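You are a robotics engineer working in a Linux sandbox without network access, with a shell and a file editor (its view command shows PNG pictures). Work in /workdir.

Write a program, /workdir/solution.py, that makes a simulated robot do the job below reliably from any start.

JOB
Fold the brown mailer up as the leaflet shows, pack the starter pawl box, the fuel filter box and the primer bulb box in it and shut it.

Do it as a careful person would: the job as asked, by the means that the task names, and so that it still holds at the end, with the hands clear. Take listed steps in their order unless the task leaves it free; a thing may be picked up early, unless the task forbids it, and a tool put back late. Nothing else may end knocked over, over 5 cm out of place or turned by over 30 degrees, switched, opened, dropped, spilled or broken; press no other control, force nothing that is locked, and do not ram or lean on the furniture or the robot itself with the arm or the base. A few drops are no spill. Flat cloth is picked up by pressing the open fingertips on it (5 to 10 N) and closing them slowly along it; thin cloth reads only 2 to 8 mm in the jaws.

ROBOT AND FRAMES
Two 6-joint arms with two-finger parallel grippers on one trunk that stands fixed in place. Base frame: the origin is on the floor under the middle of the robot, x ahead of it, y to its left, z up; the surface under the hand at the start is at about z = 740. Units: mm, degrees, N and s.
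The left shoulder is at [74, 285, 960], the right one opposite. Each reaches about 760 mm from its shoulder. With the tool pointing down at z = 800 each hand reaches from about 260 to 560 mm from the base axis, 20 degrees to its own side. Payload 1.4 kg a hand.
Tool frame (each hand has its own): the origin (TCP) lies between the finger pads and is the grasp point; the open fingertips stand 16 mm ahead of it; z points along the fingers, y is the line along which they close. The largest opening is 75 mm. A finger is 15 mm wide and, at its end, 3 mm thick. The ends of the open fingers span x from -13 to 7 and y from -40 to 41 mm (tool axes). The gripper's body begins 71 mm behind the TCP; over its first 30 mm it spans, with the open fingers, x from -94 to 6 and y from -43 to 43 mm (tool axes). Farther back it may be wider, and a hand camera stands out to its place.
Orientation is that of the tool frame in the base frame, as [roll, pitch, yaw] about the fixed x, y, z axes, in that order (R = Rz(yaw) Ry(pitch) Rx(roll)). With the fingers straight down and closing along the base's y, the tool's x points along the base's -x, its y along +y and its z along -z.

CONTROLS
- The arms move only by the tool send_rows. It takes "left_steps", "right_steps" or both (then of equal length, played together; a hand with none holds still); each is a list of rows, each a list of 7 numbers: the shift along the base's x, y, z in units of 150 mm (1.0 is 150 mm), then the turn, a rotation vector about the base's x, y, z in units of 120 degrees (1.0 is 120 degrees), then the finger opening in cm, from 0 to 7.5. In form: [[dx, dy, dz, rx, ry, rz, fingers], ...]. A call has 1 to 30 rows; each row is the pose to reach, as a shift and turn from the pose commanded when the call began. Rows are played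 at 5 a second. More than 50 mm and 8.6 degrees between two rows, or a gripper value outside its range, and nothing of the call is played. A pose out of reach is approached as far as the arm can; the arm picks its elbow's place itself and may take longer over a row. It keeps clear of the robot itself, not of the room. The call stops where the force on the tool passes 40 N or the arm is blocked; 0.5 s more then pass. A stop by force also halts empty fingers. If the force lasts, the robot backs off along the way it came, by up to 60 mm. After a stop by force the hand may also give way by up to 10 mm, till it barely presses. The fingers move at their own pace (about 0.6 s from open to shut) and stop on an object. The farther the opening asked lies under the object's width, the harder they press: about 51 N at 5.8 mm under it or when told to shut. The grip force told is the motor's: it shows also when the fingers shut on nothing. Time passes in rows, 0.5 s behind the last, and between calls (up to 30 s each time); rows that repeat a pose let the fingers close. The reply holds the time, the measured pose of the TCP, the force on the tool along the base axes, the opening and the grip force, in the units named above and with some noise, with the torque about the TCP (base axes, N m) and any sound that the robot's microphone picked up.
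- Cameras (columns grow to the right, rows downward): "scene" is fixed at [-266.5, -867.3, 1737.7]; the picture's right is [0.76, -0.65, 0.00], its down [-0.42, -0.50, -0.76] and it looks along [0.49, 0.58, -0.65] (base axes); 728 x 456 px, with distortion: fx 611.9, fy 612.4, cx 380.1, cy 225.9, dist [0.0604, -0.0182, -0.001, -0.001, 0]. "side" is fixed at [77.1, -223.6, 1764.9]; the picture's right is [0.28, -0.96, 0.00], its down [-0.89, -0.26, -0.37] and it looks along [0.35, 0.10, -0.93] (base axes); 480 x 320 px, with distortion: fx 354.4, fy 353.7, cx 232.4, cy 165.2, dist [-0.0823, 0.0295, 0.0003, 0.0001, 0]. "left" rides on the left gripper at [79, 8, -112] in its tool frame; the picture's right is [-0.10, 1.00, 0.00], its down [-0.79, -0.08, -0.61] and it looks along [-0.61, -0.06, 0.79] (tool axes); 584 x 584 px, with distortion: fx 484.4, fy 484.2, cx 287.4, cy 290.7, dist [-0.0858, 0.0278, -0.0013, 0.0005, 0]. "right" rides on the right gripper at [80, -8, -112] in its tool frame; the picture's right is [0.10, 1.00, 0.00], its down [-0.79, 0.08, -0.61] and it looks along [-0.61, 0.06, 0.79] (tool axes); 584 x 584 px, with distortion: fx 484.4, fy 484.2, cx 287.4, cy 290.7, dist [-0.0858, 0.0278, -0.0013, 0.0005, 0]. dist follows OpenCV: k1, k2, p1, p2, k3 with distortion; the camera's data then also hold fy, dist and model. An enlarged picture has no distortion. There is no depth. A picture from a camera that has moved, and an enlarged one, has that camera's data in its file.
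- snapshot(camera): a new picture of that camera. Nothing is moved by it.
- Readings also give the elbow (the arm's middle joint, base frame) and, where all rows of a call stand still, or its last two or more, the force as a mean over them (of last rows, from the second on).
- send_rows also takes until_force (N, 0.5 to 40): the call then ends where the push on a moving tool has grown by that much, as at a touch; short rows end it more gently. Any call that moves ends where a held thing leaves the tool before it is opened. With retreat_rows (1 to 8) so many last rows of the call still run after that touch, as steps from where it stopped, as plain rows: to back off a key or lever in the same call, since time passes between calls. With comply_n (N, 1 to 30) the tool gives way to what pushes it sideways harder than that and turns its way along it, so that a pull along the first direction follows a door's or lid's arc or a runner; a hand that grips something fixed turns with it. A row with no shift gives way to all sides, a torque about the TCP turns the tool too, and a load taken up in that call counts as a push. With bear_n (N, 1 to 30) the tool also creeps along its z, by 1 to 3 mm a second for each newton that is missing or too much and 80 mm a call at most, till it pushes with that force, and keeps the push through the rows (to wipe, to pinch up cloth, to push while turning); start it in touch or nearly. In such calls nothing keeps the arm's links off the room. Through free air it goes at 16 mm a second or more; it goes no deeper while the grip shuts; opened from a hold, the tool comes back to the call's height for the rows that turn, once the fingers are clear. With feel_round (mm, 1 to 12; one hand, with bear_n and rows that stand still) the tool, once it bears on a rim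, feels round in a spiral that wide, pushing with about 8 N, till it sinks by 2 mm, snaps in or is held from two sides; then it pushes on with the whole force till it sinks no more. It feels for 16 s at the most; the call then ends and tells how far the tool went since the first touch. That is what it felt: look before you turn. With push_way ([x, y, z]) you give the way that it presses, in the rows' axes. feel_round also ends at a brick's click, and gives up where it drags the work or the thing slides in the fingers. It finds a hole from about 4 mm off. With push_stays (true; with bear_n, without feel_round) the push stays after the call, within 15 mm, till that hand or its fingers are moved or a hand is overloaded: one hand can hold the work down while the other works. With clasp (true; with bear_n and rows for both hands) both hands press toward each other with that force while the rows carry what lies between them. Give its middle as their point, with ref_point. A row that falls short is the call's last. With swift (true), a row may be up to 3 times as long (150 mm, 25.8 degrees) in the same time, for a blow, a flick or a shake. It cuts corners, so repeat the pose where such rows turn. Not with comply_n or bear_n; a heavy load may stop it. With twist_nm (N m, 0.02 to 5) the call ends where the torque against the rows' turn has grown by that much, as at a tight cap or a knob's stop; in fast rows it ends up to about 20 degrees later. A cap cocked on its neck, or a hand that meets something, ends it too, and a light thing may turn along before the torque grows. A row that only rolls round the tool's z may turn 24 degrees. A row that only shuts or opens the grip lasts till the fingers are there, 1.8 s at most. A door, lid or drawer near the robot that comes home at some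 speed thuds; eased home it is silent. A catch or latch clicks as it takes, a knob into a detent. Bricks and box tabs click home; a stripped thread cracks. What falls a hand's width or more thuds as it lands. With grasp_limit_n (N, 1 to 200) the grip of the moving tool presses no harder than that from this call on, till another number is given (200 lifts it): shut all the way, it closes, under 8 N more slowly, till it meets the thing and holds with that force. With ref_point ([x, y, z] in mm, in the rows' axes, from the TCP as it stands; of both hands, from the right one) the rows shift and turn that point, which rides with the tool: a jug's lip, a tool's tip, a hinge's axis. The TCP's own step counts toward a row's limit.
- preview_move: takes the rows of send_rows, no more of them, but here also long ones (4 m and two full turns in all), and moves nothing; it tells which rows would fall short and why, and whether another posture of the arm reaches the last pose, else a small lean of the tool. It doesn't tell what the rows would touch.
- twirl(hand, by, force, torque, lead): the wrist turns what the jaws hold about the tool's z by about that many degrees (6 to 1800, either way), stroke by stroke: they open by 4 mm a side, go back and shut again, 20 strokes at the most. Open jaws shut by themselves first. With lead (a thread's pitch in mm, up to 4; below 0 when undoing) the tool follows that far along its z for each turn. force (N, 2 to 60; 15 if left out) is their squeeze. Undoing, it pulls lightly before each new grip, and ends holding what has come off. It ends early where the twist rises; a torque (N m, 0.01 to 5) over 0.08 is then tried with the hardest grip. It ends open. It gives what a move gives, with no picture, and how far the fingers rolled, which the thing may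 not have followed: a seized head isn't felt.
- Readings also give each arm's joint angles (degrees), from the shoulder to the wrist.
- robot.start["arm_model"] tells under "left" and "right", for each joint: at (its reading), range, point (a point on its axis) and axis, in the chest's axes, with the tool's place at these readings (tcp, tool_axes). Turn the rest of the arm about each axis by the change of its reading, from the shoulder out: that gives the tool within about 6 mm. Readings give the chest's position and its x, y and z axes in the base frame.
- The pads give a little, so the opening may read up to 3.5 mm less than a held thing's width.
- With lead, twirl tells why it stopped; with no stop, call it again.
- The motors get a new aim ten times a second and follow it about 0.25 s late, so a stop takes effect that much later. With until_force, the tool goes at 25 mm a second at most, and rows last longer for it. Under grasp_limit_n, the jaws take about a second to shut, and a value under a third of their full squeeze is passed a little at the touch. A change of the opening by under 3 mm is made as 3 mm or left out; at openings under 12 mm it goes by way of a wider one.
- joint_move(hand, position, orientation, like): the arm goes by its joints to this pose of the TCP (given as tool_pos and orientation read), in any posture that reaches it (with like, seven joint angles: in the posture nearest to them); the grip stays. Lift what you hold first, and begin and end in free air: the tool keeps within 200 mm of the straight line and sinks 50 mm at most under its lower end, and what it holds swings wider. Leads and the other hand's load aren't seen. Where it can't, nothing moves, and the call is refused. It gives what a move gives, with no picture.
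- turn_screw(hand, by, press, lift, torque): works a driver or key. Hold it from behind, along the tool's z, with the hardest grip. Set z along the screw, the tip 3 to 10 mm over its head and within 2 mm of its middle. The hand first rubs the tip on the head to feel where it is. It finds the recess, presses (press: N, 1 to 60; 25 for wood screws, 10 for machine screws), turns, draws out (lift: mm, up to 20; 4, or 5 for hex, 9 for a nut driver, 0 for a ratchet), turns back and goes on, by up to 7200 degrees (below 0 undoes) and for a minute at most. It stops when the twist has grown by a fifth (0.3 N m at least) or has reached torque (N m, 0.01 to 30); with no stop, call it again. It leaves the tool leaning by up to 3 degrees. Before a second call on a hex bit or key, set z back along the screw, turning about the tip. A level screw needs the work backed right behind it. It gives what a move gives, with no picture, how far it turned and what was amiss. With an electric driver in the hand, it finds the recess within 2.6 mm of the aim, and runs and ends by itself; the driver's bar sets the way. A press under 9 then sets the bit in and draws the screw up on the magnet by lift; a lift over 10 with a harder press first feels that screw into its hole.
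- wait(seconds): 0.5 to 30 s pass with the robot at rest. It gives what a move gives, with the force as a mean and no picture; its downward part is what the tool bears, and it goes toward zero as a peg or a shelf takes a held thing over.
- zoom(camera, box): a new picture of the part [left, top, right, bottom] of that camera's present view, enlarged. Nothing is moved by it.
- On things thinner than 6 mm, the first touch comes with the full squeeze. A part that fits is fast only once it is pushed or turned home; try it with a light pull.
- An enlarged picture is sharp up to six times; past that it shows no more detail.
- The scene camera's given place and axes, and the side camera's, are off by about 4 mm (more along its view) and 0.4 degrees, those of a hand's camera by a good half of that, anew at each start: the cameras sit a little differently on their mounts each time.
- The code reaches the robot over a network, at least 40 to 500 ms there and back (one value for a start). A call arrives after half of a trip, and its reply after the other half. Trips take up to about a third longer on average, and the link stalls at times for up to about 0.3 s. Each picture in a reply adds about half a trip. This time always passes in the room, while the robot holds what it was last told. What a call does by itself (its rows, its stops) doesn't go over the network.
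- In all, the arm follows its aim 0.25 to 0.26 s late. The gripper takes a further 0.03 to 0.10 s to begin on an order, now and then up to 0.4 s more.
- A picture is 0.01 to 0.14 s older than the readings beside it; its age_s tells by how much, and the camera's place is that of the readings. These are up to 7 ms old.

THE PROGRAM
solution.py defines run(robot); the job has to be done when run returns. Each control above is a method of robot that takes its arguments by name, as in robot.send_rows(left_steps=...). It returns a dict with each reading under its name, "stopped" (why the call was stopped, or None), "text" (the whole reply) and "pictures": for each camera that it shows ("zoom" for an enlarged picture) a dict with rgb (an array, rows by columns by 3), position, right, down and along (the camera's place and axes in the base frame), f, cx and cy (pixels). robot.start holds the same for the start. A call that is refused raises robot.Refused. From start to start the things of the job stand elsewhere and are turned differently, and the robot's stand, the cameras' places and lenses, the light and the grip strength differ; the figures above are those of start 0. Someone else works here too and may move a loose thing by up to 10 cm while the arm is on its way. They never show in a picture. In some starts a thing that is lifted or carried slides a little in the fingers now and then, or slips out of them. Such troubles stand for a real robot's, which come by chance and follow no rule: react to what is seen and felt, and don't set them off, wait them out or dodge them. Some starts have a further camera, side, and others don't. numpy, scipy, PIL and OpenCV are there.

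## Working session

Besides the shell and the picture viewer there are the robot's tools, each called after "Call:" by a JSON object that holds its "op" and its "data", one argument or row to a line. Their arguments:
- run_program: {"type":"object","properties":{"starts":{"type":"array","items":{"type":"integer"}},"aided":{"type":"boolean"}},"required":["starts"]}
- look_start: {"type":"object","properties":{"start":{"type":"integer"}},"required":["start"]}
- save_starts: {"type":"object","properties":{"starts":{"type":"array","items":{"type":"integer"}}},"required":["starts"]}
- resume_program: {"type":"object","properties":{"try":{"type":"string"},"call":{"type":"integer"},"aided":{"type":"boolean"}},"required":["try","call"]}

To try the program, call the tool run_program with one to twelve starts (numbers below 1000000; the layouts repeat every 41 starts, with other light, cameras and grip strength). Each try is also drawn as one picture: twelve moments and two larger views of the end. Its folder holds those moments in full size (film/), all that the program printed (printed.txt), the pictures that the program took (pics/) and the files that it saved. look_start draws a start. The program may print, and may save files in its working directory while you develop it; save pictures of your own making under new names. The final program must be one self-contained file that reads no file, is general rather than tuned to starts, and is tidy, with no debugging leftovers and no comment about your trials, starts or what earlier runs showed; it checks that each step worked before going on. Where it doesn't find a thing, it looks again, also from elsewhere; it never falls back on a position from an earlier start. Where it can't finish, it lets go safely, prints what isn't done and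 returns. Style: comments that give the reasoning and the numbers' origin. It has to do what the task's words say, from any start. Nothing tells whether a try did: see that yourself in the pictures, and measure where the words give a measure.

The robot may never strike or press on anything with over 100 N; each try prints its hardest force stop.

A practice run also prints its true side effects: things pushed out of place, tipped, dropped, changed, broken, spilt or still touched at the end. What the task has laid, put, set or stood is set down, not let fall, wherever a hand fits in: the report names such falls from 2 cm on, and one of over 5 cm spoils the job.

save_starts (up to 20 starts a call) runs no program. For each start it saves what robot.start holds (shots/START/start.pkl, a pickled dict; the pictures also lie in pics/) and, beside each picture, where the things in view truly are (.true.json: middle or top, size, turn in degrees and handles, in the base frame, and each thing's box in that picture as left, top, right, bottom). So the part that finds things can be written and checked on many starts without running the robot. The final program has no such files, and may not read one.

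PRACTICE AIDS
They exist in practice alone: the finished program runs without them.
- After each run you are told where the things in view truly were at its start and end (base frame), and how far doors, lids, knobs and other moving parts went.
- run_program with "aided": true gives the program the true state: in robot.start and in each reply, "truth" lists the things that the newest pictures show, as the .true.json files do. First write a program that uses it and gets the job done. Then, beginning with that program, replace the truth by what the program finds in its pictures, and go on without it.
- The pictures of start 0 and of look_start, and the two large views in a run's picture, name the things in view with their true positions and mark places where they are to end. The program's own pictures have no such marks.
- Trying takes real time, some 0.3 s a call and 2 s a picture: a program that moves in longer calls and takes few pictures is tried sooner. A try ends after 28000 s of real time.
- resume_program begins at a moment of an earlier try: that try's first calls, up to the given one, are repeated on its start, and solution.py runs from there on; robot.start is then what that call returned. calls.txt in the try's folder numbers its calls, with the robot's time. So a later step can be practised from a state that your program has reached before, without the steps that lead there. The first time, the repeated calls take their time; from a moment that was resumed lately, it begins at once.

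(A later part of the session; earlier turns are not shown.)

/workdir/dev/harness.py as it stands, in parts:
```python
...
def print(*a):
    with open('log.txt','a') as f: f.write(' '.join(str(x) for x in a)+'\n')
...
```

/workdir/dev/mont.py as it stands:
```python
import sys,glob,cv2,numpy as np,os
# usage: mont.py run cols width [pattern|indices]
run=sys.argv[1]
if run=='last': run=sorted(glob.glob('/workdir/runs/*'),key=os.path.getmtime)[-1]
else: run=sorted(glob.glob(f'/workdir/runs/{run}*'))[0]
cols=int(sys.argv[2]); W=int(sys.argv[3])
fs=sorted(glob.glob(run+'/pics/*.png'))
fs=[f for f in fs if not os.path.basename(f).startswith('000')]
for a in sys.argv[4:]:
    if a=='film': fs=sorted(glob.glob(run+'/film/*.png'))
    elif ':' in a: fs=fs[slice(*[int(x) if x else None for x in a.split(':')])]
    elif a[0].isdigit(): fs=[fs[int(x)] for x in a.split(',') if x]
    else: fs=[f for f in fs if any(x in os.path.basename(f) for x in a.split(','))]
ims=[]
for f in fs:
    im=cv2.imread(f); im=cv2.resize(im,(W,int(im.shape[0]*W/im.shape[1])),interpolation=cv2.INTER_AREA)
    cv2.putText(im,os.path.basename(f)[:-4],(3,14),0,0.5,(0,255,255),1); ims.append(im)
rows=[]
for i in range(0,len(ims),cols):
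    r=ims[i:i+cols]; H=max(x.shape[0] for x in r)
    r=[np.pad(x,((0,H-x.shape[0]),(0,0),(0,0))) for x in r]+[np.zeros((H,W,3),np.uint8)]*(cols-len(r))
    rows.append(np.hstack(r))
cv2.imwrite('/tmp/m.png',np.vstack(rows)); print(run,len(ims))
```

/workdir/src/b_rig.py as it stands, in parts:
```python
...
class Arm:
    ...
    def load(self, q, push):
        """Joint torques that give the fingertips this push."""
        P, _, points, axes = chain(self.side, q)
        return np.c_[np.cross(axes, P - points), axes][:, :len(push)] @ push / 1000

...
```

Call:
{"op": "run_program", "data": {
  "starts": [41,44,48,51],
  "aided": true
}}

```text
start 41: the program ran to its end; ended at 608 s after 334 calls; force stops 0; side effects: none; picture: runs/083_start41/film.png
truly, at the start (base frame, mm): brown mailer middle [355.0, -188.0, 741.0], turned -112.0 degrees; starter pawl box middle [293.0, 105.0, 751.0], turned -110.0 degrees; brown mailer inside top [359.0, -190.0, 743.0], turned -112.0 degrees; fuel filter box middle [525.0, 61.0, 752.0], turned 7.0 degrees; primer bulb box middle [555.0, -469.0, 750.0], turned -143.0 degrees; brown mailer right outer wall middle [308.0, -309.0, 741.0], turned to -0.0 degrees (shut 90.0, open 0.0); brown mailer right front ear middle [231.0, -268.0, 741.0], turned to -0.0 degrees (shut 90.0, open 0.0); brown mailer right wall top middle [295.0, -342.0, 741.0], turned to 0.0 degrees (shut 90.0, open 0.0); brown mailer left front ear middle [319.0, -45.0, 741.0], turned to -0.0 degrees (shut 90.0, open 0.0); brown mailer right inner wall middle [282.0, -374.0, 741.0], turned to 0.0 degrees (shut 90.0, open 0.0); brown mailer front wall middle [274.0, -156.0, 741.0], turned to 0.0 degrees (shut 90.0, open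 0.0); brown mailer right back ear middle [392.0, -332.0, 741.0], turned to 0.0 degrees (shut 90.0, open 0.0); brown mailer back wall middle [437.0, -221.0, 741.0], turned to -0.0 degrees (shut 90.0, open 0.0); brown mailer left wall top middle [416.0, -35.0, 741.0], turned to 0.0 degrees (shut 90.0, open 0.0); brown mailer left outer wall middle [403.0, -68.0, 741.0], turned to -0.0 degrees (shut 90.0, open 0.0); brown mailer left inner wall middle [429.0, -3.0, 741.0], turned to 0.0 degrees (shut 90.0, open 0.0)
truly, at the end (base frame, mm): brown mailer middle [390.0, -2.0, 741.0], turned -90.0 degrees; starter pawl box middle [364.0, 368.0, 751.0], turned 12.0 degrees; brown mailer inside top [394.0, -2.0, 743.0], turned -90.0 degrees; fuel filter box middle [615.0, 238.0, 752.0], turned -46.0 degrees; primer bulb box middle [555.0, -469.0, 750.0], turned -143.0 degrees; brown mailer right lid wing middle [500.0, -113.0, 847.0], turned to 0.3 degrees (shut 90.0, open 0.0); brown mailer left lid wing middle [501.0, 107.0, 847.0], turned to 0.1 degrees (shut 90.0, open 0.0); brown mailer right inner wall middle [389.0, -193.0, 772.0], turned to 2.1 degrees (shut 90.0, open 0.0); brown mailer left front ear middle [355.0, 94.0, 775.0], turned to 87.2 degrees (shut 90.0, open 0.0); brown mailer right front ear middle [353.0, -99.0, 775.0], turned to 84.3 degrees (shut 90.0, open 0.0); brown mailer right wall top middle [389.0, -166.0, 751.0], turned to 30.5 degrees (shut 90.0, open 0.0); brown mailer right back ear middle [438.0, -101.0, 780.0], turned to 80.7 degrees (shut 90.0, open 0.0); brown mailer left back ear middle [439.0, 99.0, 779.0], turned to 74.9 degrees (shut 90.0, open 0.0); brown mailer left inner wall middle [391.0, 197.0, 742.0], turned to -0.0 degrees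 (shut 90.0, open 0.0); brown mailer left wall top middle [391.0, 163.0, 742.0], turned to -0.0 degrees (shut 90.0, open 0.0); brown mailer tuck flap middle [539.0, -3.0, 920.0], turned to -1.3 degrees (shut 90.0, open 0.0)
truly, parts that move: brown mailer right outer wall turns from 90 (shut) to 0 (open) degrees: -0 at the start, -0 to 9.8 on the way, 6.5 at the end; brown mailer right front ear turns from 90 (shut) to 0 (open) degrees: -0 at the start, -9.9 to 164.6 on the way, 84.3 at the end; brown mailer right wall top turns from 90 (shut) to 0 (open) degrees: 0 at the start, 0 to 41.9 on the way, 30.5 at the end; brown mailer left front ear turns from 90 (shut) to 0 (open) degrees: -0 at the start, -9.9 to 171.1 on the way, 87.2 at the end; brown mailer right inner wall turns from 90 (shut) to 0 (open) degrees: 0 at the start, 0 to 16.5 on the way, 2.1 at the end; brown mailer front wall turns from 90 (shut) to 0 (open) degrees: 0 at the start, 0 to 142.4 on the way, 81.7 at the end; brown mailer right back ear turns from 90 (shut) to 0 (open) degrees: 0 at the start, -8 to 159.2 on the way, 80.7 at the end; brown mailer back wall turns from 90 (shut) to 0 (open) degrees: -0 at the start, -0 to 141.1 on the way, 63 at the end

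start 44: the program ran to its end; ended at 789 s after 389 calls; force stops 0; side effects: none; picture: runs/083_start44/film.png
truly, at the start (base frame, mm): brown mailer middle [440.0, -225.0, 741.0], turned -58.0 degrees; starter pawl box middle [491.0, 197.0, 751.0], turned -70.0 degrees; brown mailer inside top [443.0, -223.0, 743.0], turned -58.0 degrees; fuel filter box middle [394.0, 303.0, 752.0], turned -64.0 degrees; primer bulb box middle [600.0, -518.0, 750.0], turned -67.0 degrees; brown mailer front wall middle [366.0, -271.0, 741.0], turned to 0.0 degrees (shut 90.0, open 0.0); brown mailer left front ear middle [303.0, -169.0, 741.0], turned to -0.0 degrees (shut 90.0, open 0.0); brown mailer left outer wall middle [371.0, -114.0, 741.0], turned to -0.0 degrees (shut 90.0, open 0.0); brown mailer right front ear middle [430.0, -372.0, 741.0], turned to -0.0 degrees (shut 90.0, open 0.0); brown mailer left wall top middle [353.0, -85.0, 741.0], turned to 0.0 degrees (shut 90.0, open 0.0); brown mailer left inner wall middle [335.0, -56.0, 741.0], turned to 0.0 degrees (shut 90.0, open 0.0); brown mailer right outer wall middle [509.0, -335.0, 741.0], turned to -0.0 degrees (shut 90.0, open 0.0); brown mailer back wall middle [515.0, -178.0, 741.0], turned to -0.0 degrees (shut 90.0, open 0.0); brown mailer left back ear middle [450.0, -77.0, 741.0], turned to 0.0 degrees (shut 90.0, open 0.0); brown mailer right wall top middle [527.0, -365.0, 741.0], turned to 0.0 degrees (shut 90.0, open 0.0); brown mailer right back ear middle [577.0, -281.0, 741.0], turned to 0.0 degrees (shut 90.0, open 0.0)
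truly, at the end (base frame, mm): brown mailer middle [399.0, 4.0, 741.0], turned -87.0 degrees; starter pawl box middle [614.0, 242.0, 751.0], turned -46.0 degrees; brown mailer inside top [403.0, 4.0, 743.0], turned -87.0 degrees; fuel filter box middle [456.0, 481.0, 752.0], turned 5.0 degrees; primer bulb box middle [600.0, -518.0, 750.0], turned -67.0 degrees; brown mailer left lid wing middle [471.0, 118.0, 858.0], turned to 0.3 degrees (shut 90.0, open 0.0); brown mailer right lid wing middle [481.0, -103.0, 858.0], turned to 0.0 degrees (shut 90.0, open 0.0); brown mailer right inner wall middle [404.0, -116.0, 806.0], turned to 65.5 degrees (shut 90.0, open 0.0); brown mailer tuck flap middle [488.0, 8.0, 940.0], turned to -0.1 degrees (shut 90.0, open 0.0); brown mailer right wall top middle [406.0, -142.0, 787.0], turned to 41.1 degrees (shut 90.0, open 0.0); brown mailer left front ear middle [355.0, 99.0, 777.0], turned to 86.7 degrees (shut 90.0, open 0.0); brown mailer right front ear middle [364.0, -94.0, 777.0], turned to 86.1 degrees (shut 90.0, open 0.0); brown mailer left back ear middle [433.0, 106.0, 776.0], turned to 77.9 degrees (shut 90.0, open 0.0); brown mailer left inner wall middle [390.0, 203.0, 742.0], turned to -0.0 degrees (shut 90.0, open 0.0); brown mailer right outer wall middle [405.0, -118.0, 762.0], turned to 41.3 degrees (shut 90.0, open 0.0); brown mailer lid middle [476.0, 8.0, 858.0], turned to 2.6 degrees (shut 90.0, open 0.0)
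truly, parts that move: brown mailer front wall turns from 90 (shut) to 0 (open) degrees: 0 at the start, 0 to 142.3 on the way, 75.8 at the end; brown mailer left front ear turns from 90 (shut) to 0 (open) degrees: -0 at the start, -10 to 168.5 on the way, 86.7 at the end; brown mailer left outer wall turns from 90 (shut) to 0 (open) degrees: -0 at the start, -2.1 to 0.3 on the way, 0 at the end; brown mailer right front ear turns from 90 (shut) to 0 (open) degrees: -0 at the start, -10.1 to 166.6 on the way, 86.1 at the end; brown mailer left wall top turns from 90 (shut) to 0 (open) degrees: 0 at the start, 0 to 0.1 on the way, 0.1 at the end; brown mailer left inner wall turns from 90 (shut) to 0 (open) degrees: 0 at the start, 0 to 0 on the way, -0 at the end; brown mailer right outer wall turns from 90 (shut) to 0 (open) degrees: -0 at the start, -0 to 91.2 on the way, 41.3 at the end; brown mailer back wall turns from 90 (shut) to 0 (open) degrees: -0 at the start, -0 to 141.3 on the way, 78.9 at the end

start 48: the program ran to its end; ended at 581 s after 317 calls; force stops 0; side effects: none; picture: runs/083_start48/film.png
truly, at the start (base frame, mm): brown mailer middle [443.0, 27.0, 741.0], turned -122.0 degrees; starter pawl box middle [673.0, 148.0, 751.0], turned -107.0 degrees; brown mailer inside top [446.0, 25.0, 743.0], turned -122.0 degrees; fuel filter box middle [668.0, 280.0, 752.0], turned 132.0 degrees; primer bulb box middle [401.0, -428.0, 750.0], turned -128.0 degrees; brown mailer right inner wall middle [337.0, -142.0, 741.0], turned to 0.0 degrees (shut 90.0, open 0.0); brown mailer right wall top middle [355.0, -113.0, 741.0], turned to 0.0 degrees (shut 90.0, open 0.0); brown mailer right outer wall middle [374.0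, -83.0, 741.0], turned to -0.0 degrees (shut 90.0, open 0.0); brown mailer right front ear middle [306.0, -29.0, 741.0], turned to -0.0 degrees (shut 90.0, open 0.0); brown mailer right back ear middle [453.0, -121.0, 741.0], turned to 0.0 degrees (shut 90.0, open 0.0); brown mailer front wall middle [368.0, 74.0, 741.0], turned to 0.0 degrees (shut 90.0, open 0.0); brown mailer left front ear middle [433.0, 175.0, 741.0], turned to -0.0 degrees (shut 90.0, open 0.0); brown mailer back wall middle [518.0, -20.0, 741.0], turned to -0.0 degrees (shut 90.0, open 0.0); brown mailer right lid wing middle [532.0, -159.0, 741.0], turned to 0.0 degrees (shut 90.0, open 0.0); brown mailer left outer wall middle [512.0, 137.0, 741.0], turned to -0.0 degrees (shut 90.0, open 0.0); brown mailer left wall top middle [530.0, 167.0, 741.0], turned to 0.0 degrees (shut 90.0, open 0.0)
truly, at the end (base frame, mm): brown mailer middle [392.0, -2.0, 741.0], turned -91.0 degrees; starter pawl box middle [673.0, 148.0, 751.0], turned -107.0 degrees; brown mailer inside top [396.0, -2.0, 743.0], turned -91.0 degrees; fuel filter box middle [668.0, 280.0, 752.0], turned 132.0 degrees; primer bulb box middle [368.0, -478.0, 750.0], turned -170.0 degrees; brown mailer right inner wall middle [390.0, -180.0, 795.0], turned to 7.3 degrees (shut 90.0, open 0.0); brown mailer right lid wing middle [510.0, -114.0, 842.0], turned to 0.0 degrees (shut 90.0, open 0.0); brown mailer left lid wing middle [512.0, 107.0, 842.0], turned to 0.1 degrees (shut 90.0, open 0.0); brown mailer right wall top middle [390.0, -162.0, 766.0], turned to 30.9 degrees (shut 90.0, open 0.0); brown mailer right front ear middle [353.0, -98.0, 776.0], turned to 85.2 degrees (shut 90.0, open 0.0); brown mailer left front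 ear middle [355.0, 95.0, 776.0], turned to 86.9 degrees (shut 90.0, open 0.0); brown mailer right back ear middle [443.0, -103.0, 780.0], turned to 76.7 degrees (shut 90.0, open 0.0); brown mailer left back ear middle [445.0, 98.0, 780.0], turned to 76.0 degrees (shut 90.0, open 0.0); brown mailer left inner wall middle [395.0, 197.0, 742.0], turned to -0.0 degrees (shut 90.0, open 0.0); brown mailer right outer wall middle [391.0, -130.0, 752.0], turned to 20.0 degrees (shut 90.0, open 0.0); brown mailer left wall top middle [394.0, 163.0, 742.0], turned to -0.0 degrees (shut 90.0, open 0.0)
truly, parts that move: brown mailer right inner wall turns from 90 (shut) to 0 (open) degrees: 0 at the start, 0 to 20 on the way, 7.3 at the end; brown mailer right wall top turns from 90 (shut) to 0 (open) degrees: 0 at the start, 0 to 62.6 on the way, 30.9 at the end; brown mailer right outer wall turns from 90 (shut) to 0 (open) degrees: -0 at the start, -0 to 47.5 on the way, 20 at the end; brown mailer right front ear turns from 90 (shut) to 0 (open) degrees: -0 at the start, -9.4 to 166.9 on the way, 85.2 at the end; brown mailer right back ear turns from 90 (shut) to 0 (open) degrees: 0 at the start, -6.5 to 151.3 on the way, 76.7 at the end; brown mailer front wall turns from 90 (shut) to 0 (open) degrees: 0 at the start, 0 to 142.2 on the way, 78.3 at the end; brown mailer left front ear turns from 90 (shut) to 0 (open) degrees: -0 at the start, -9.4 to 170.9 on the way, 86.9 at the end; brown mailer back wall turns from 90 (shut) to 0 (open) degrees: -0 at the start, -0 to 140.5 on the way, 58 at the end

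start 51: the program ran to its end; ended at 188 s after 107 calls; force stops 0; side effects: order left side is still touched; picture: runs/083_start51/film.png
truly, at the start (base frame, mm): brown mailer middle [510.0, 74.0, 741.0], turned 70.0 degrees; starter pawl box middle [399.0, 372.0, 751.0], turned -46.0 degrees; brown mailer inside top [507.0, 76.0, 743.0], turned 70.0 degrees; fuel filter box middle [286.0, 340.0, 752.0], turned -58.0 degrees; primer bulb box middle [257.0, -258.0, 750.0], turned -77.0 degrees; brown mailer right lid wing middle [383.0, 237.0, 741.0], turned to 0.0 degrees (shut 90.0, open 0.0); brown mailer tuck flap middle [268.0, 161.0, 741.0], turned to -0.0 degrees (shut 90.0, open 0.0); brown mailer lid middle [346.0, 133.0, 741.0], turned to -0.0 degrees (shut 90.0, open 0.0); brown mailer right back ear middle [469.0, 217.0, 741.0], turned to 0.0 degrees (shut 90.0, open 0.0); brown mailer back wall middle [427.0, 104.0, 741.0], turned to -0.0 degrees (shut 90.0, open 0.0); brown mailer left lid wing middle [309.0, 30.0, 741.0], turned to 0.0 degrees (shut 90.0, open 0.0); brown mailer left back ear middle [388.0, -9.0, 741.0], turned to 0.0 degrees (shut 90.0, open 0.0); brown mailer right outer wall middle [554.0, 197.0, 741.0], turned to -0.0 degrees (shut 90.0, open 0.0); brown mailer right wall top middle [566.0, 230.0, 741.0], turned to 0.0 degrees (shut 90.0, open 0.0); brown mailer left inner wall middle [443.0, -113.0, 741.0], turned to 0.0 degrees (shut 90.0, open 0.0); brown mailer right inner wall middle [578.0, 262.0, 741.0], turned to 0.0 degrees (shut 90.0, open 0.0)
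truly, at the end (base frame, mm): brown mailer middle [397.0, -32.0, 742.0], turned 19.0 degrees; starter pawl box middle [361.0, 477.0, 751.0], turned -10.0 degrees; brown mailer inside top [395.0, -28.0, 743.0], turned 19.0 degrees; fuel filter box middle [548.0, 406.0, 752.0], turned -28.0 degrees; primer bulb box middle [374.0, -367.0, 750.0], turned 8.0 degrees; brown mailer left front ear middle [312.0, -153.0, 742.0], turned to 0.0 degrees (shut 90.0, open 0.0); brown mailer left outer wall middle [274.0, -74.0, 741.0], turned to -0.0 degrees (shut 90.0, open 0.0); brown mailer left wall top middle [241.0, -86.0, 742.0], turned to 0.1 degrees (shut 90.0, open 0.0); brown mailer lid middle [339.0, 133.0, 742.0], turned to 0.0 degrees (shut 90.0, open 0.0); brown mailer right lid wing middle [443.0, 170.0, 742.0], turned to 0.1 degrees (shut 90.0, open 0.0); brown mailer left inner wall middle [208.0, -97.0, 742.0], turned to 0.0 degrees (shut 90.0, open 0.0); brown mailer tuck flap middle [312.0, 211.0, 742.0], turned to 0.0 degrees (shut 90.0, open 0.0); brown mailer front wall middle [425.0, -115.0, 742.0], turned to 0.0 degrees (shut 90.0, open 0.0); brown mailer back wall middle [368.0, 52.0, 742.0], turned to -0.0 degrees (shut 90.0, open 0.0); brown mailer right back ear middle [481.0, 89.0, 742.0], turned to 0.0 degrees (shut 90.0, open 0.0); brown mailer left back ear middle [255.0, 11.0, 742.0], turned to 0.0 degrees (shut 90.0, open 0.0)
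truly, parts that move: brown mailer right lid wing turns from 90 (shut) to 0 (open) degrees: 0 at the start, 0 to 0.1 on the way, 0.1 at the end; brown mailer tuck flap turns from 90 (shut) to 0 (open) degrees: -0 at the start, -0 to -0 on the way, 0 at the end; brown mailer lid turns from 90 (shut) to 0 (open) degrees: -0 at the start, -0 to -0 on the way, 0 at the end; brown mailer right back ear turns from 90 (shut) to 0 (open) degrees: 0 at the start, 0 to 0 on the way, 0 at the end; brown mailer back wall turns from 90 (shut) to 0 (open) degrees: -0 at the start, -0 to -0 on the way, -0 at the end; brown mailer left lid wing turns from 90 (shut) to 0 (open) degrees: 0 at the start, 0 to 0 on the way, 0 at the end; brown mailer left back ear turns from 90 (shut) to 0 (open) degrees: 0 at the start, 0 to 0 on the way, 0 at the end; brown mailer right outer wall turns from 90 (shut) to 0 (open) degrees: -0 at the start, -0 to -0 on the way, 0 at the end
```

```bash
cd /workdir; for s in 41 44 48; do echo == $s; grep -E "^(OBS|STAGE|While|FAILED|clicks|slipped|Trace|box)" runs/083_start$s/log.txt | sed -E 's/\[ +/[/g; s/  +/ /g' | cut -c1-230; done; tail -25 runs/083_start51/log.txt | cut -c1-200
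```

```text
== 41
STAGE 0 finding the mailer and the boxes clock 0.0
STAGE 1 raising the front and back walls clock 95.7
box starter pawl box left (20, 1, 0) [303.1 104.4 751. ] 69.7 seen [0.3 -0.4 0. ] -0.2 [85. 26. 22.]
box fuel filter box left (37, -1, 0) [534.5 61.2 752. ] 6.9 seen [-0.8 1.1 0. ] 0.0 [70. 34. 24.]
OBS 89 t0 [356.1 -4.5 -170.2] moved [-13.9 -34.5 16.8] err [9.1 -0.5 -0.2] fit 0.023 cpu 0.1
OBS 98 t0 [367.6 22.1 180. ] moved [-2.4 -7.9 7. ] err [8.6 0.1 -0. ] fit 0.021 cpu 0.1
OBS 131 t0 [362.7 22.4 179.9] moved [-4.9 0.3 -0.1] err [8.7 -0.6 -0.1] fit 0.023 cpu 0.3 front 68/68 back 2/0 lid -3/-0
OBS 170 t0 [363.3 22.2 -180. ] moved [0.6 -0.2 0.1] err [9.3 -0.8 0. ] fit 0.025 cpu 0.3 front 69/68 back 56/56 lid -2/-1
OBS 185 t0 [365. 24.5 -179.7] moved [1.7 2.3 0.3] err [8. -0.5 0.3] fit 0.026 cpu 0.4 front 67/78 back 73/72 lid -2/-0
While raising the front and back walls: the front flap stands at 67 degrees.
OBS 187 t0 [364.8 24.5 -179.6] moved [-0.2 0. 0. ] err [7.8 -0.5 0.4] fit 0.025 cpu 0.1 front 80/78 back 73/72 lid -2/-0
OBS 202 t0 [366.4 25.5 -179.3] moved [1.6 1. 0.4] err [8.4 -0.5 -0.3] fit 0.026 cpu 0.3 front 80/81 back 77/77 lid -0/-0
STAGE 2 folding in the left ears clock 379.7
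OBS 213 t0 [387. 14.4 -109.8] moved [-2.5 3.7 -0.6] err [10. 0.4 0.2] fit 0.027 cpu 0.3 front 78/nan back 75/nan lid -1/-0 backearL -0/nan frontearL -2/-1
OBS 222 t0 [402. 0.3 -90.5] moved [-3. 0.3 -0.5] err [9. 1.3 -0.5] fit 0.026 cpu 0.2 front 77/nan back 74/nan lid -1/nan backearL -0/-1 frontearL -0/-1
OBS 253 t0 [398.6 1. -90.5] moved [-1.3 0.6 -0. ] err [9.6 1. -0.5] fit 0.023 cpu 0.6 front 82/nan back 64/nan lid -0/nan backearL 79/75 frontearL 70/87
STAGE 3 folding in the right ears clock 469.1
OBS 284 t0 [394.5 0.8 -91.1] moved [-4.1 -0.2 -0.6] err [9.5 0.8 -0.1] fit 0.023 cpu 0.4 front 82/nan back 60/nan lid 0/nan backearR 82/81 frontearR 86/84 frontearL 70/87
STAGE 4 folding the right side wall clock 521.7
OBS 304 t0 [391.4 0.3 -91.3] moved [-3. -0.4 -0.2] err [9.4 0.3 -0.3] fit 0.024 cpu 0.5 front 82/nan back 61/nan lid 0/nan outerR 2/nan topR 13/27 innerR 11/1 frontearL 70/87
While folding the right side wall: the outerR flap stands at 2 degrees.
OBS 306 t0 [391.6 0.4 -91.2] moved [0.2 0.1 0. ] err [9.6 0.4 -0.2] fit 0.024 cpu 0.7 front 82/nan back 61/nan lid -0/nan outerR -1/nan topR 17/27 innerR 14/1 frontearL 70/87
OBS 315 t0 [404. -0.6 -90. ] moved [-1. -0.6 -0. ] err [9. 0.4 -0. ] fit 0.024 cpu 0.3 front 80/nan back 62/nan lid 0/nan outerR -0/nan topR 17/27 innerR 14/1 frontearL 70/87
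OBS 334 t0 [399.7 -1.5 -90.4] moved [-3. -0.9 -0.4] err [9.7 0.5 -0.4] fit 0.025 cpu 0.6 front 82/nan back 63/nan lid -0/nan outerR 6/nan topR 18/30 innerR 18/2 frontearL 70/87
While folding the right side wall: the outerR flap stands at 6 degrees.
FAILED 4 folding the right side wall
== 44
STAGE 0 finding the mailer and the boxes clock 0.0
STAGE 1 raising the front and back walls clock 105.2
box fuel filter box left (20, 1, 0) [404.4 303.1 752. ] 115.1 seen [-0. -1.2 0. ] 0.8 [70. 34. 24.]
box starter pawl box left (37, 1, 0) [500.3 196.7 751. ] 110.3 seen [0.3 -0.2 0. ] -0.3 [85. 26. 22.]
OBS 94 t0 [434.3 -153.3 -35.4] moved [18.1 -28.4 -12.7] err [9.3 -1.3 0.6] fit 0.005 cpu 0.1
OBS 103 t0 [407.1 -59.1 -7.1] moved [12.1 -29.1 -14.1] err [8.1 -0.1 -0.1] fit 0.003 cpu 0.1
OBS 112 t0 [399.8 -40.7 0.2] moved [4.8 -10.7 -6.8] err [7.8 -0.7 0.2] fit 0.003 cpu 0.1
OBS 148 t0 [399.7 -41.7 0.2] moved [-0.1 -1. 0. ] err [7.7 0.3 0.2] fit 0.004 cpu 0.2 front 67/68 back 1/0 lid -2/-0
OBS 185 t0 [401.8 -42.4 0.1] moved [2.1 -0.7 -0.1] err [8.8 -0.4 0.1] fit 0.008 cpu 0.5 front 65/67 back 58/57 lid -2/0
OBS 200 t0 [406. -45.1 0.1] moved [4.2 -2.7 -0. ] err [7. -0.1 0.1] fit 0.006 cpu 0.5 front 62/79 back 76/74 lid -3/0
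While raising the front and back walls: the front flap stands at 62 degrees.
OBS 202 t0 [405.1 -45.1 0. ] moved [-0.9 0. -0.1] err [6.1 -0.1 0. ] fit 0.008 cpu 0.3 front 80/79 back 75/74 lid -2/0
OBS 217 t0 [407.1 -47.2 -0.1] moved [2. -2.1 -0.1] err [7.1 -0.2 -0.1] fit 0.006 cpu 0.2 front 84/82 back 78/78 lid 0/0
STAGE 2 folding in the left ears clock 446.6
OBS 227 t0 [398.9 -11.9 -77. ] moved [-1. -1.5 0.2] err [8.9 0.1 0. ] fit 0.003 cpu 0.3 front 81/nan back 76/nan lid -0/1 backearL -0/-1 frontearL 0/-1
OBS 241 t0 [405.8 0.5 -90. ] moved [0.8 0.5 -0. ] err [8.8 -0.5 -0. ] fit 0.003 cpu 0.2 front 79/nan back 75/nan lid -1/nan backearL -0/-1 frontearL -1/-1
OBS 272 t0 [401.8 0.3 -89.9] moved [-2.1 -0.2 0.1] err [8.8 -0.7 0.1] fit 0.003 cpu 0.6 front 82/nan back 64/nan lid 0/nan backearL 83/78 frontearL 88/87
STAGE 3 folding in the right ears clock 548.9
OBS 303 t0 [399.8 1.1 -90. ] moved [-2. 0.8 -0.2] err [8.8 0.1 -0. ] fit 0.004 cpu 0.4 front 82/nan back 64/nan lid 0/nan backearR 79/79 frontearR 86/86
STAGE 4 folding the right side wall clock 608.1
OBS 323 t0 [398.4 1.3 -89.8] moved [-1.7 0.2 0.3] err [9.4 -0.7 0.2] fit 0.004 cpu 0.7 front 83/nan back 64/nan lid 0/nan outerR 39/37 topR -1/1 innerR 0/1
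clicks 0
OBS 355 t0 [394.7 3. -88.9] moved [-2.8 1.7 0.8] err [8.7 -1. 0.1] fit 0.003 cpu 0.8 front 82/nan back 80/nan lid 1/2 outerR 51/50 topR 62/39 innerR 57/66
While folding the right side wall: the outerR flap stands at 51 degrees.
OBS 357 t0 [394.4 3.1 -89. ] moved [-0.3 0.2 -0.1] err [8.4 -0.9 -0. ] fit 0.003 cpu 0.6 front 82/nan back 80/nan lid 2/2 outerR 51/50 topR 50/39 innerR 53/66
clicks 0
OBS 389 t0 [408.1 3.7 -87.5] moved [0.8 0.4 1.5] err [9.1 -0.3 -0.5] fit 0.003 cpu 0.5 front 76/nan back 80/nan lid 1/3 outerR 42/41 topR 47/41 innerR 57/66
While folding the right side wall: the outerR flap stands at 42 degrees.
FAILED 4 folding the right side wall
== 48
STAGE 0 finding the mailer and the boxes clock 0.0
STAGE 1 raising the front and back walls clock 100.2
box primer bulb box right (20, -1, 0) [403.1 -429.2 750. ] 53.0 seen [-0.3 2.2 0. ] -0.8 [60. 40. 20.]
OBS 76 t0 [373.4 29. -166. ] moved [3.4 -1. 21. ] err [-2.6 0. 0. ] fit 0.011 cpu 0.1
OBS 85 t0 [369.1 27.2 -175.8] moved [-0.9 -2.8 11.2] err [-1.9 -0.8 0.2] fit 0.009 cpu 0.1
OBS 119 t0 [369. 26.2 -175.8] moved [-0.1 -1. 0.1] err [-2. -1.8 0.2] fit 0.011 cpu 0.5 front 63/66 back 3/0 lid -5/-0
OBS 155 t0 [369.2 27.5 -175.8] moved [0.2 1.3 -0.1] err [-1.8 -0.5 0.2] fit 0.018 cpu 0.5 front 64/66 back 57/56 lid -2/-0
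OBS 170 t0 [373.2 31.1 -175.9] moved [4. 3.6 -0.1] err [-3.8 -0.9 0.1] fit 0.014 cpu 0.6 front 69/78 back 72/72 lid -1/1
STAGE 2 folding in the left ears clock 331.6
OBS 183 t0 [389.9 15.2 -108.4] moved [-1.5 3.8 -0. ] err [-2.1 -0.8 0.6] fit 0.006 cpu 0.3 front 68/nan back 70/nan lid -0/1 backearL 0/nan frontearL -1/-1
OBS 192 t0 [402.8 -0.3 -90.3] moved [-2.2 -0.3 -0.3] err [-1.2 -0.3 -0.3] fit 0.006 cpu 0.2 front 67/nan back 69/nan lid -1/nan backearL -0/-1 frontearL -1/-1
OBS 223 t0 [398.2 0.9 -90.2] moved [-1.4 1.1 0. ] err [-1.8 -0.1 0.8] fit 0.008 cpu 0.5 front 78/nan back 60/nan lid -1/nan backearL 72/76 frontearL 45/87
While folding in the left ears: the frontearL flap stands at 45 degrees.
OBS 225 t0 [398.3 0.8 -90.3] moved [0.1 -0.1 -0. ] err [-1.7 -0.2 0.7] fit 0.007 cpu 0.4 front 78/nan back 60/nan lid -1/nan backearL 73/76 frontearL 87/87
OBS 233 t0 [391.9 1.1 -90.3] moved [-1.3 0.2 -0. ] err [-1.1 0.1 0.7] fit 0.007 cpu 0.3 front 78/nan back 61/nan lid -1/nan backearL 74/76 frontearL 87/87
STAGE 3 folding in the right ears clock 439.4
OBS 242 t0 [403.5 -0.9 -90.1] moved [-1.5 -0.9 -0.1] err [-1.5 0.1 -0.1] fit 0.006 cpu 0.3 front 76/nan back 61/nan lid -1/nan backearR 1/-1 frontearR -1/-1
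OBS 273 t0 [398.2 -1.1 -90.4] moved [-1.2 -0.2 -0.3] err [-0.8 -0.1 0.6] fit 0.006 cpu 0.5 front 78/nan back 59/nan lid -1/nan backearR 79/77 frontearR 63/85
STAGE 4 folding the right side wall clock 505.9
OBS 292 t0 [395.1 -1. -90.3] moved [-0.8 0.1 0.1] err [-0.9 0. 0.7] fit 0.006 cpu 0.8 front 79/nan back 59/nan lid -1/nan outerR 19/16 topR 12/29 innerR 13/7 frontearR 63/85
While folding the right side wall: the outerR flap stands at 19 degrees.
OBS 294 t0 [395.4 -1. -90.3] moved [0.3 -0. 0. ] err [-0.6 0. 0.7] fit 0.007 cpu 0.6 front 78/nan back 60/nan lid -2/nan outerR 17/16 topR 13/29 innerR 19/7 frontearR 63/85
OBS 317 t0 [391. -1.7 -90.4] moved [-0.8 -0.7 -0.1] err [-1. 0.3 0.6] fit 0.006 cpu 0.8 front 79/nan back 60/nan lid -2/nan outerR 23/20 topR 17/31 innerR 7/7 frontearR 63/85
While folding the right side wall: the outerR flap stands at 23 degrees.
FAILED 4 folding the right side wall
gripped 33.1 l [170.7 298.2   4. ] miss [-1.4  1.7 -3.1] F[0. 0. 0.] o33 M[510, 74, 741] 70.0 t0 
berth [558.9 406.  752. ] -28
travel left 0.0 2 [9. 9.]
down l [323.6  73.7   2.7] miss [-3.   4.9 -4.3] F[ 0.2 -0.3 -1.3] o33 M[510, 74, 741] 70.0 t0 
travel left 0.0 1 [ 42.2 234.1]
travel right 0.0 1 [235.7  30.9]
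box primer bulb box right (20, 1, 0) [ 259.3 -257.4  750. ] 103.1 seen [ 2.3 -0.1  0. ] -0.2 [60. 40. 20.]
gripped 39.1 r [-402.5  126.     5.2] miss [-2.   2.9 -1.8] F[0. 0. 0.] o39 M[510, 74, 741] 70.0 t0 
berth [ 382.8 -368.6  750. ] 8
travel right -0.3 2 [9. 9.]
down r [-461.2  -24.     5.5] miss [-1.3  5.7 -1.6] F[ 0.1 -0.3 -1.9] o39 M[510, 74, 741] 70.0 t0 
travel right 0.0 1 [ 44.5 235.7]
travel left 0.0 1 [234.1  29.4]
travel right 0.0 1 [235.7  29.1]
drag [[50, 225], [-50, 0]] 11/11 l [ 52.4 227.2   6.4] miss [2.4 2.2 3.4] F[-0.9 -0.8 -9.2] o4 r [-50.5   0.5   5.4] miss [-0.5  0.5  2.4] F[ 0.5 -0.1 -6.8] o4 M[510, 74, 741] 70.0 t0 
dragged l [ 71.5 156.8   6. ] miss [-4.5 -0.8  3. ] F[-0.9 -2.5 -6.7] o4 r [-168.2  144.1    5.1] miss [ 1.7 -0.7  2.1] F[-1.7  2.7 -5.2] o4 M[412, -38, 741] 25.0 t0 
travel left 0.0 1 [ 39. 166.]
travel right 0.0 1 [ 39.  235.7]
OBS 100 t0 [415.4 -38.   24.3] moved [45.4 -8.  17.3] err [ 4.4 -0.  -0.7] fit 0.010 cpu 0.1
travel left 0.0 1 [234.1  29.1]
travel right 0.0 1 [235.7  29. ]
drag [[50, 150], [-75, -75]] 4/4 l [ 49.2 149.3   6.4] miss [-0.8 -0.7  3.4] F[-0.1 -0.5 -7.9] o4 r [-75.3 -76.8   5. ] miss [-0.3 -1.8  2. ] F[ 0.6  0.7 -7.8] o4 M[411, -38, 742] 25.0 t0 
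While raising the front and back walls: a move was stopped: out of reach.
While raising the front and back walls: a move was stopped: out of reach.
FAILED 1 raising the front and back walls
```

```bash
cd /workdir; cat > dev/lg.sh <<'E'
#!/bin/bash
# lg.sh run start from-pattern count [drop-keys]
grep -v "^travel" $(ls -d /workdir/runs/$1_start$2)/log.txt | grep -A$4 -m1 -E "$3" | sed -E 's/\[ +/[/g; s/  +/ /g; s/, 74[12]\]/]/; s/ t0//; s/ (RT|RI|Rw|Lw|LT|LI|RO|LO|T|L|LBe|RBe)=-?[01]\.[0-9]//g' | sed -E "s/ (${5:-zz})=[-0-9.]+//g" | cut -c1-${6:-190}
E
chmod +x dev/lg.sh; for s in 41 44 48; do echo == $s; dev/lg.sh 083 $s "^STAGE 4" 12 "LFe|RFe|LBe|RBe"; done; python3 - <<'E'
import pickle
L=pickle.load(open('/workdir/runs/083_start51/rec.pkl','rb'))
for n,k,r in L[-3:]: print(n,[l for l in r['text'].split('\n') if 'reach' in l or 'joint' in l])
E
```

```text
== 41
STAGE 4 folding the right side wall clock 521.7
pinched l [-66.9 -60.2 31. ] miss [-1.9 0.6 -1. ] F[0.1 -0.1 -0. ] o2 M[380, 0] -91.0 F=89.8 B=61.1
holding l [-66.5 -56.6 32.3] miss [-1.5 -0.1 0.3] F[-0. 0. -12.7] o2 M[382, -1] -91.0 F=90.3 B=61.1
edge r [196.3 0.7 3.9] miss [2.5 0.7 1.4] F[-6.1 -0.2 -4.3] o70 M[382, -1] -91.0 F=90.5
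scoop 5 r [194.8 0.9 12.7] miss [1.5 0.9 -1.6] F[-5.9 -0.5 0.7] o70 M[382, -1] -91.0 F=90.5 RO=2.8
scoop 10 r [191.4 1.2 29.1] miss [0.1 1.2 1.2] F[-5.7 -0.2 0.6] o70 M[382, -1] -91.0 F=90.5 RO=2.8 RT=7.7 RI=7.4
scoop 15 r [188.7 1.5 47.3] miss [1. 1.5 2. ] F[-5.1 0.2 1.6] o70 M[382, 0] -91.0 F=90.4 RO=3.3 RT=12.7 RI=12.4
scoop 20 r [184.8 1.7 63.9] miss [3.6 1.7 2.8] F[-4.2 0.5 0.8] o70 M[382, 0] -91.0 F=90.4 RT=23.8 RI=15.2
scoop 26 r [175.5 2.1 85. ] miss [1.8 2.1 10.1] F[-3.3 0.5 -0.7] o70 M[382, 0] -91.0 F=90.4 RT=41.9 RI=16.5
up r [82.4 -1.7 133.9] miss [-4.5 -1.7 1.3] F[0. 0. -0.2] o70 M[382, 0] -91.0 F=90.5 B=61.1
back r [207.7 0.3 122.2] miss [0.9 0.3 -0.1] F[0. -0. -0.] o70 M[382, 0] -91.0 F=90.5 B=61.1 RT=26.6
OBS 304 [391.4 0.3 -91.3] moved [-3. -0.4 -0.2] err [9.4 0.3 -0.3] fit 0.024 cpu 0.5 front 82/nan back 61/nan lid 0/nan outerR 2/nan topR 13/27 innerR 11/1 frontearL 70/87
While folding the right side wall: the outerR flap stands at 2 degrees.
== 44
STAGE 4 folding the right side wall clock 608.1
pinched l [-66.5 -60.2 30.5] miss [-1.5 0.5 -1.5] F[0.1 -0.1 -0.2] o2 M[387, 2] -90.0 F=89.9 B=63.7
holding l [-66.3 -56.2 31.3] miss [-1.3 0.3 -0.7] F[0.1 -0.1 -12.9] o2 M[389, 1] -90.0 F=90.5 B=63.8
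edge r [193.7 -0.7 4. ] miss [-0.1 -0.7 1.5] F[-5.6 -0.4 -4. ] o71 M[389, 1] -90.0 F=90.6 B=63.8
scoop 5 r [193.9 -0.5 10.6] miss [0.6 -0.5 -3.7] F[-5.4 -0.5 2.6] o70 M[389, 1] -90.0 F=90.6 B=63.8 RO=2.6
scoop 10 r [190.3 0. 28. ] miss [-0.9 0. 0.1] F[-5.3 -0.1 1.5] o71 M[389, 1] -90.0 F=90.6 B=63.8 RO=3.0 RT=7.4 RI=7.1
scoop 15 r [179.6 -0.5 46.5] miss [-8.2 -0.5 1.3] F[-3. 0.6 2.3] o70 M[389, 2] -90.0 F=90.5 RO=9.5 RT=12.0 RI=11.4
scoop 20 r [174.4 -0.3 67. ] miss [-6.8 -0.3 5.9] F[-1.2 0.3 1.8] o70 M[389, 2] -90.0 F=90.5 RO=14.5 RT=13.0 RI=12.1
scoop 26 r [170.1 -1.3 77.8] miss [-3.6 -1.3 2.9] F[0.2 -0.3 2. ] o70 M[389, 2] -90.0 F=90.6 RO=20.6 RT=9.9 RI=8.7
up r [85.5 -2.5 130.3] miss [-1.3 -2.5 -2.3] F[-0.8 -0.1 -0.4] o70 M[389, 2] -90.0 F=90.6 RO=81.1 RT=6.7 RI=5.8
back r [205.8 -0.4 122.1] miss [-1. -0.4 -0.2] F[0.5 -0.4 0.2] o70 M[389, 2] -90.0 F=90.6 B=63.8 RO=37.4
OBS 323 [398.4 1.3 -89.8] moved [-1.7 0.2 0.3] err [9.4 -0.7 0.2] fit 0.004 cpu 0.7 front 83/nan back 64/nan lid 0/nan outerR 39/37 topR -1/1 innerR 0/1
pinched r [67. -60.5 30.8] miss [2. 0.1 -1.2] F[-0.2 -0. -0.3] o2 M[385, 1] -90.0 F=90.3 B=64.0 RO=37.2
== 48
STAGE 4 folding the right side wall clock 505.9
pinched l [-63.9 -61.9 33.4] miss [1.1 1. 1.4] F[0.1 0. -0.7] o2 M[395, -1] -91.0 F=89.6 B=57.3
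holding l [-62.5 -58.8 33.4] miss [2.5 -2.3 1.4] F[-0.2 -0.1 -12.7] o2 M[396, -2] -91.0 F=90.3 B=57.4
edge r [198.4 -2.6 2.9] miss [4.6 -2.6 0.5] F[-6. -0.3 -4. ] o70 M[396, -2] -91.0 F=90.4 B=57.4
scoop 5 r [193.9 -1.9 11.4] miss [0.5 -1.9 -3. ] F[-5.2 -0.3 1.8] o70 M[396, -2] -91.0 F=90.5 B=57.4 RO=2.5
scoop 10 r [190.3 -1.1 28.8] miss [-0.9 -1.1 1. ] F[-5.2 -0.4 1.1] o70 M[396, -1] -91.0 F=90.5 B=57.4 RO=3.0 RT=7.3 RI=7.0
scoop 15 r [188.3 -1.5 46.7] miss [0.5 -1.5 1.5] F[-5.2 0.3 0.7] o70 M[396, -1] -91.0 F=90.5 B=57.4 RO=3.8 RT=11.7 RI=11.4
scoop 20 r [187.5 -1. 61.9] miss [6.3 -1. 0.8] F[-4.7 0. 0.8] o70 M[396, -1] -91.0 F=90.5 B=57.4 RO=4.2 RT=15.6 RI=14.9
scoop 26 r [174.2 -0.1 85.3] miss [0.5 -0.1 10.4] F[-2.7 0.1 -0.4] o70 M[396, -1] -91.0 F=90.5 RT=39.4 RI=20.0
up r [86.2 -1.5 132.6] miss [-0.6 -1.5 -0. ] F[-1.6 0.1 -0.7] o70 M[396, -1] -91.0 F=90.5 RO=43.4 RT=62.6 RI=18.0
back r [206.4 -1.6 121.9] miss [-0.3 -1.6 -0.4] F[0.6 -0.5 0.4] o70 M[396, -1] -91.0 F=90.5 B=57.4 RO=16.3 RT=29.5 RI=7.0
OBS 292 [395.1 -1. -90.3] moved [-0.8 0.1 0.1] err [-0.9 0. 0.7] fit 0.006 cpu 0.8 front 79/nan back 59/nan lid -1/nan outerR 19/16 topR 12/29 innerR 13/7 frontearR 63/85
While folding the right side wall: the outerR flap stands at 19 degrees.
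send_rows ['left_joint angles: [17.7, 38.8, 0.0, 108.0, 23.2, 76.1, 20.7]', 'right_joint angles: [26.9, 24.0, 0.0, 134.3, 5.6, 80.2, 27.7]', "left joints allow a turn about the tool's z of: [140.0, -100.0]"]
send_rows ['left_joint angles: [14.6, 29.9, 0.0, 109.6, 32.7, 79.7, 16.9]', 'right_joint angles: [27.1, 24.0, 0.0, 134.5, 6.1, 79.4, 27.7]', "left joints allow a turn about the tool's z of: [140.0, -100.0]"]
send_rows ['left_joint angles: [14.6, 30.0, 0.0, 109.6, 32.7, 79.7, 16.9]', 'right_joint angles: [27.1, 24.0, 0.0, 134.5, 6.1, 79.4, 27.7]', "right hand out of reach, approached as far as the arm can: row 1 (row 1: the arm would meet the robot's body; short by 11.0 mm and 2.0 degrees)", "right joints allow a turn about the tool's z of: [90.0, 0.0]"]
```

```bash
cd /workdir; dev/lg.sh 083 44 "^OBS 323" 24 "LFe|LBe" 170; python3 dev/mont.py 083_start44 4 400 film
```

```text
OBS 323 [398.4 1.3 -89.8] moved [-1.7 0.2 0.3] err [9.4 -0.7 0.2] fit 0.004 cpu 0.7 front 83/nan back 64/nan lid 0/nan outerR 39/37 topR -1/1 innerR 0/1
pinched r [67. -60.5 30.8] miss [2. 0.1 -1.2] F[-0.2 -0. -0.3] o2 M[385, 1] -90.0 F=90.3 B=64.0 RO=37.2 RFe=86.1 RBe=79.1
holding r [66. -57.5 32.3] miss [1. -1. 0.3] F[0.1 -0. -12.5] o2 M[386, 2] -90.0 F=90.5 B=64.0 RO=37.1 RFe=86.1 RBe=79.1
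drawn l [-120.2 38.2 124.1] miss [-0.2 2.5 -1.6] F[0.3 -0.1 -0.4] o75 M[386, 2] -90.0 F=90.6 B=82.0 RO=37.1 RFe=86.1 RBe=79.1
pinched l [-66.1 78.1 144. ] miss [1.9 1.8 0.8] F[0. 0. 0.] o2 M[386, 2] -90.0 F=90.7 B=78.7 L=3.5 RO=37.1 RFe=86.1 RBe=79.1
holding l [-64.6 68. 146.8] miss [3.4 4.1 2.4] F[-0.4 -0.1 -9.3] o2 M[386, 2] -90.0 F=90.6 B=81.1 L=6.7 RO=37.1 RFe=86.1 RBe=79.1
up r [109.3 -26.8 98.9] miss [-1. -2.8 0.5] F[-1. 0.5 -0.6] o30 M[386, 2] -90.0 B=81.0 L=6.8 RO=88.8 RT=4.1 RI=3.2 RFe=89.3 RBe=89.3
roll 110 r [95.8 -28.8 96.5] miss [-1.7 -4.8 -0.6] F[-2. 0.4 -1.6] o40 M[386, 2] -90.0 F=82.1 L=6.8 RO=90.4 RT=13.2 RI=11.2 RFe=90.3 RBe=90.2
roll 130 r [81.4 -29.1 88.7] miss [-1. -5.1 -0.5] F[-2.1 0.5 -1.9] o40 M[386, 2] -90.0 F=82.1 L=6.8 RO=90.6 RT=30.1 RI=13.7 RFe=92.0 RBe=91.8
roll 150 r [77.5 -27.5 74.5] miss [-2.5 -3.5 4. ] F[-3.5 1.9 -5.5] o58 M[386, 2] -90.0 F=82.0 L=6.8 RO=91.2 RT=46.0 RI=12.9 RFe=97.4 RBe=96.5
roll 180 r [76.6 -26.7 51.6] miss [0.3 -2.7 -0.4] F[-0. 0.2 -3.3] o58 M[386, 2] -90.0 F=81.9 L=6.6 RO=90.8 RT=71.7 RI=25.3 RFe=93.7 RBe=94.4
roll 205 r [80.8 -25.7 39.8] miss [3. -1.7 -3.2] F[1.3 -0.3 -0.8] o48 M[386, 2] -90.0 F=82.1 B=81.4 L=6.3 RO=89.5 RT=77.6 RI=49.7 RFe=91.9 RBe=93.1
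roll 230 r [87.2 -25.3 32.8] miss [4.5 -1.3 -1.4] F[1.5 -0.7 0.2] o37 M[386, 2] -90.0 F=82.1 L=6.2 RO=88.4 RT=76.8 RI=73.4 RFe=89.2 RBe=89.2
roll 255 r [90.2 -24.1 29.9] miss [-0.2 -0.1 1.6] F[1.9 -0.2 0.9] o21 M[386, 2] -90.0 F=82.1 L=6.0 RO=88.9 RT=75.6 RI=88.2 RFe=89.3 RBe=89.3
low r [84.9 -22.8 16.8] miss [-0.4 1.2 1.8] F[-0. 0.1 -0.6] o32 M[386, 2] -90.0 F=82.1 B=81.7 L=6.0 RO=88.7 RT=72.7 RI=86.1 RFe=89.3 RBe=89.2
hard G60.0 o8.4 r [93.3 -22.5 17.1] miss [-1. 1.5 0.1] F[-0. 0.1 -0.6] o8 M[387, 3] -90.0 F=82.3 B=81.9 L=5.8 RO=90.0 RT=67.1 RI=112.9 RFe=89.6 RBe=89.6
pinched G2.7 o9.1 r [93. -23.4 17. ] miss [-1.3 0.6 0. ] F[0.1 0. 0.1] o9 M[387, 3] -90.0 F=82.3 B=82.0 L=5.7 RO=90.1 RT=66.4 RI=113.5 RFe=89.6 RBe=89.6
slid r [92.3 -25.5 7.8] miss [-2. -1.5 -2.2] F[0.2 0.3 -9.8] o9 M[387, 3] -90.0 F=82.3 B=82.1 L=5.7 RO=90.1 RT=66.7 RI=113.2 RFe=89.6 RBe=89.6
released r [94.4 -26.5 6.6] miss [2.1 -1.1 -1.2] F[-0.1 0. -0. ] o24 M[387, 3] -90.0 F=82.3 B=82.0 L=5.8 RO=89.6 RT=65.0 RI=108.9 RFe=89.5 RBe=89.5
above r [90.5 -15. 82.2] miss [0.1 -1.5 0.2] F[0.3 -0.4 1.3] o0 M[386, 3] -90.0 F=82.2 L=6.7 RO=51.0 RT=42.3 RI=65.6 RFe=86.1 RBe=79.7
pressed r [82. -11.8 74. ] miss [-8.4 1.6 8. ] F[-0. 1.2 -20.2] o0 M[386, 3] -90.0 F=82.2 L=6.9 RO=57.3 RT=38.7 RI=77.5 RFe=89.8 RBe=93.8
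clicks 0
OBS 355 [394.7 3. -88.9] moved [-2.8 1.7 0.8] err [8.7 -1. 0.1] fit 0.003 cpu 0.8 front 82/nan back 80/nan lid 1/2 outerR 51/50 topR 62/39 innerR 57/66
While folding the right side wall: the outerR flap stands at 51 degrees.
OBS 357 [394.4 3.1 -89. ] moved [-0.3 0.2 -0.1] err [8.4 -0.9 -0. ] fit 0.003 cpu 0.6 front 82/nan back 80/nan lid 2/2 outerR 51/50 topR 50/39 innerR 53/66
/workdir/runs/083_start44 12
```

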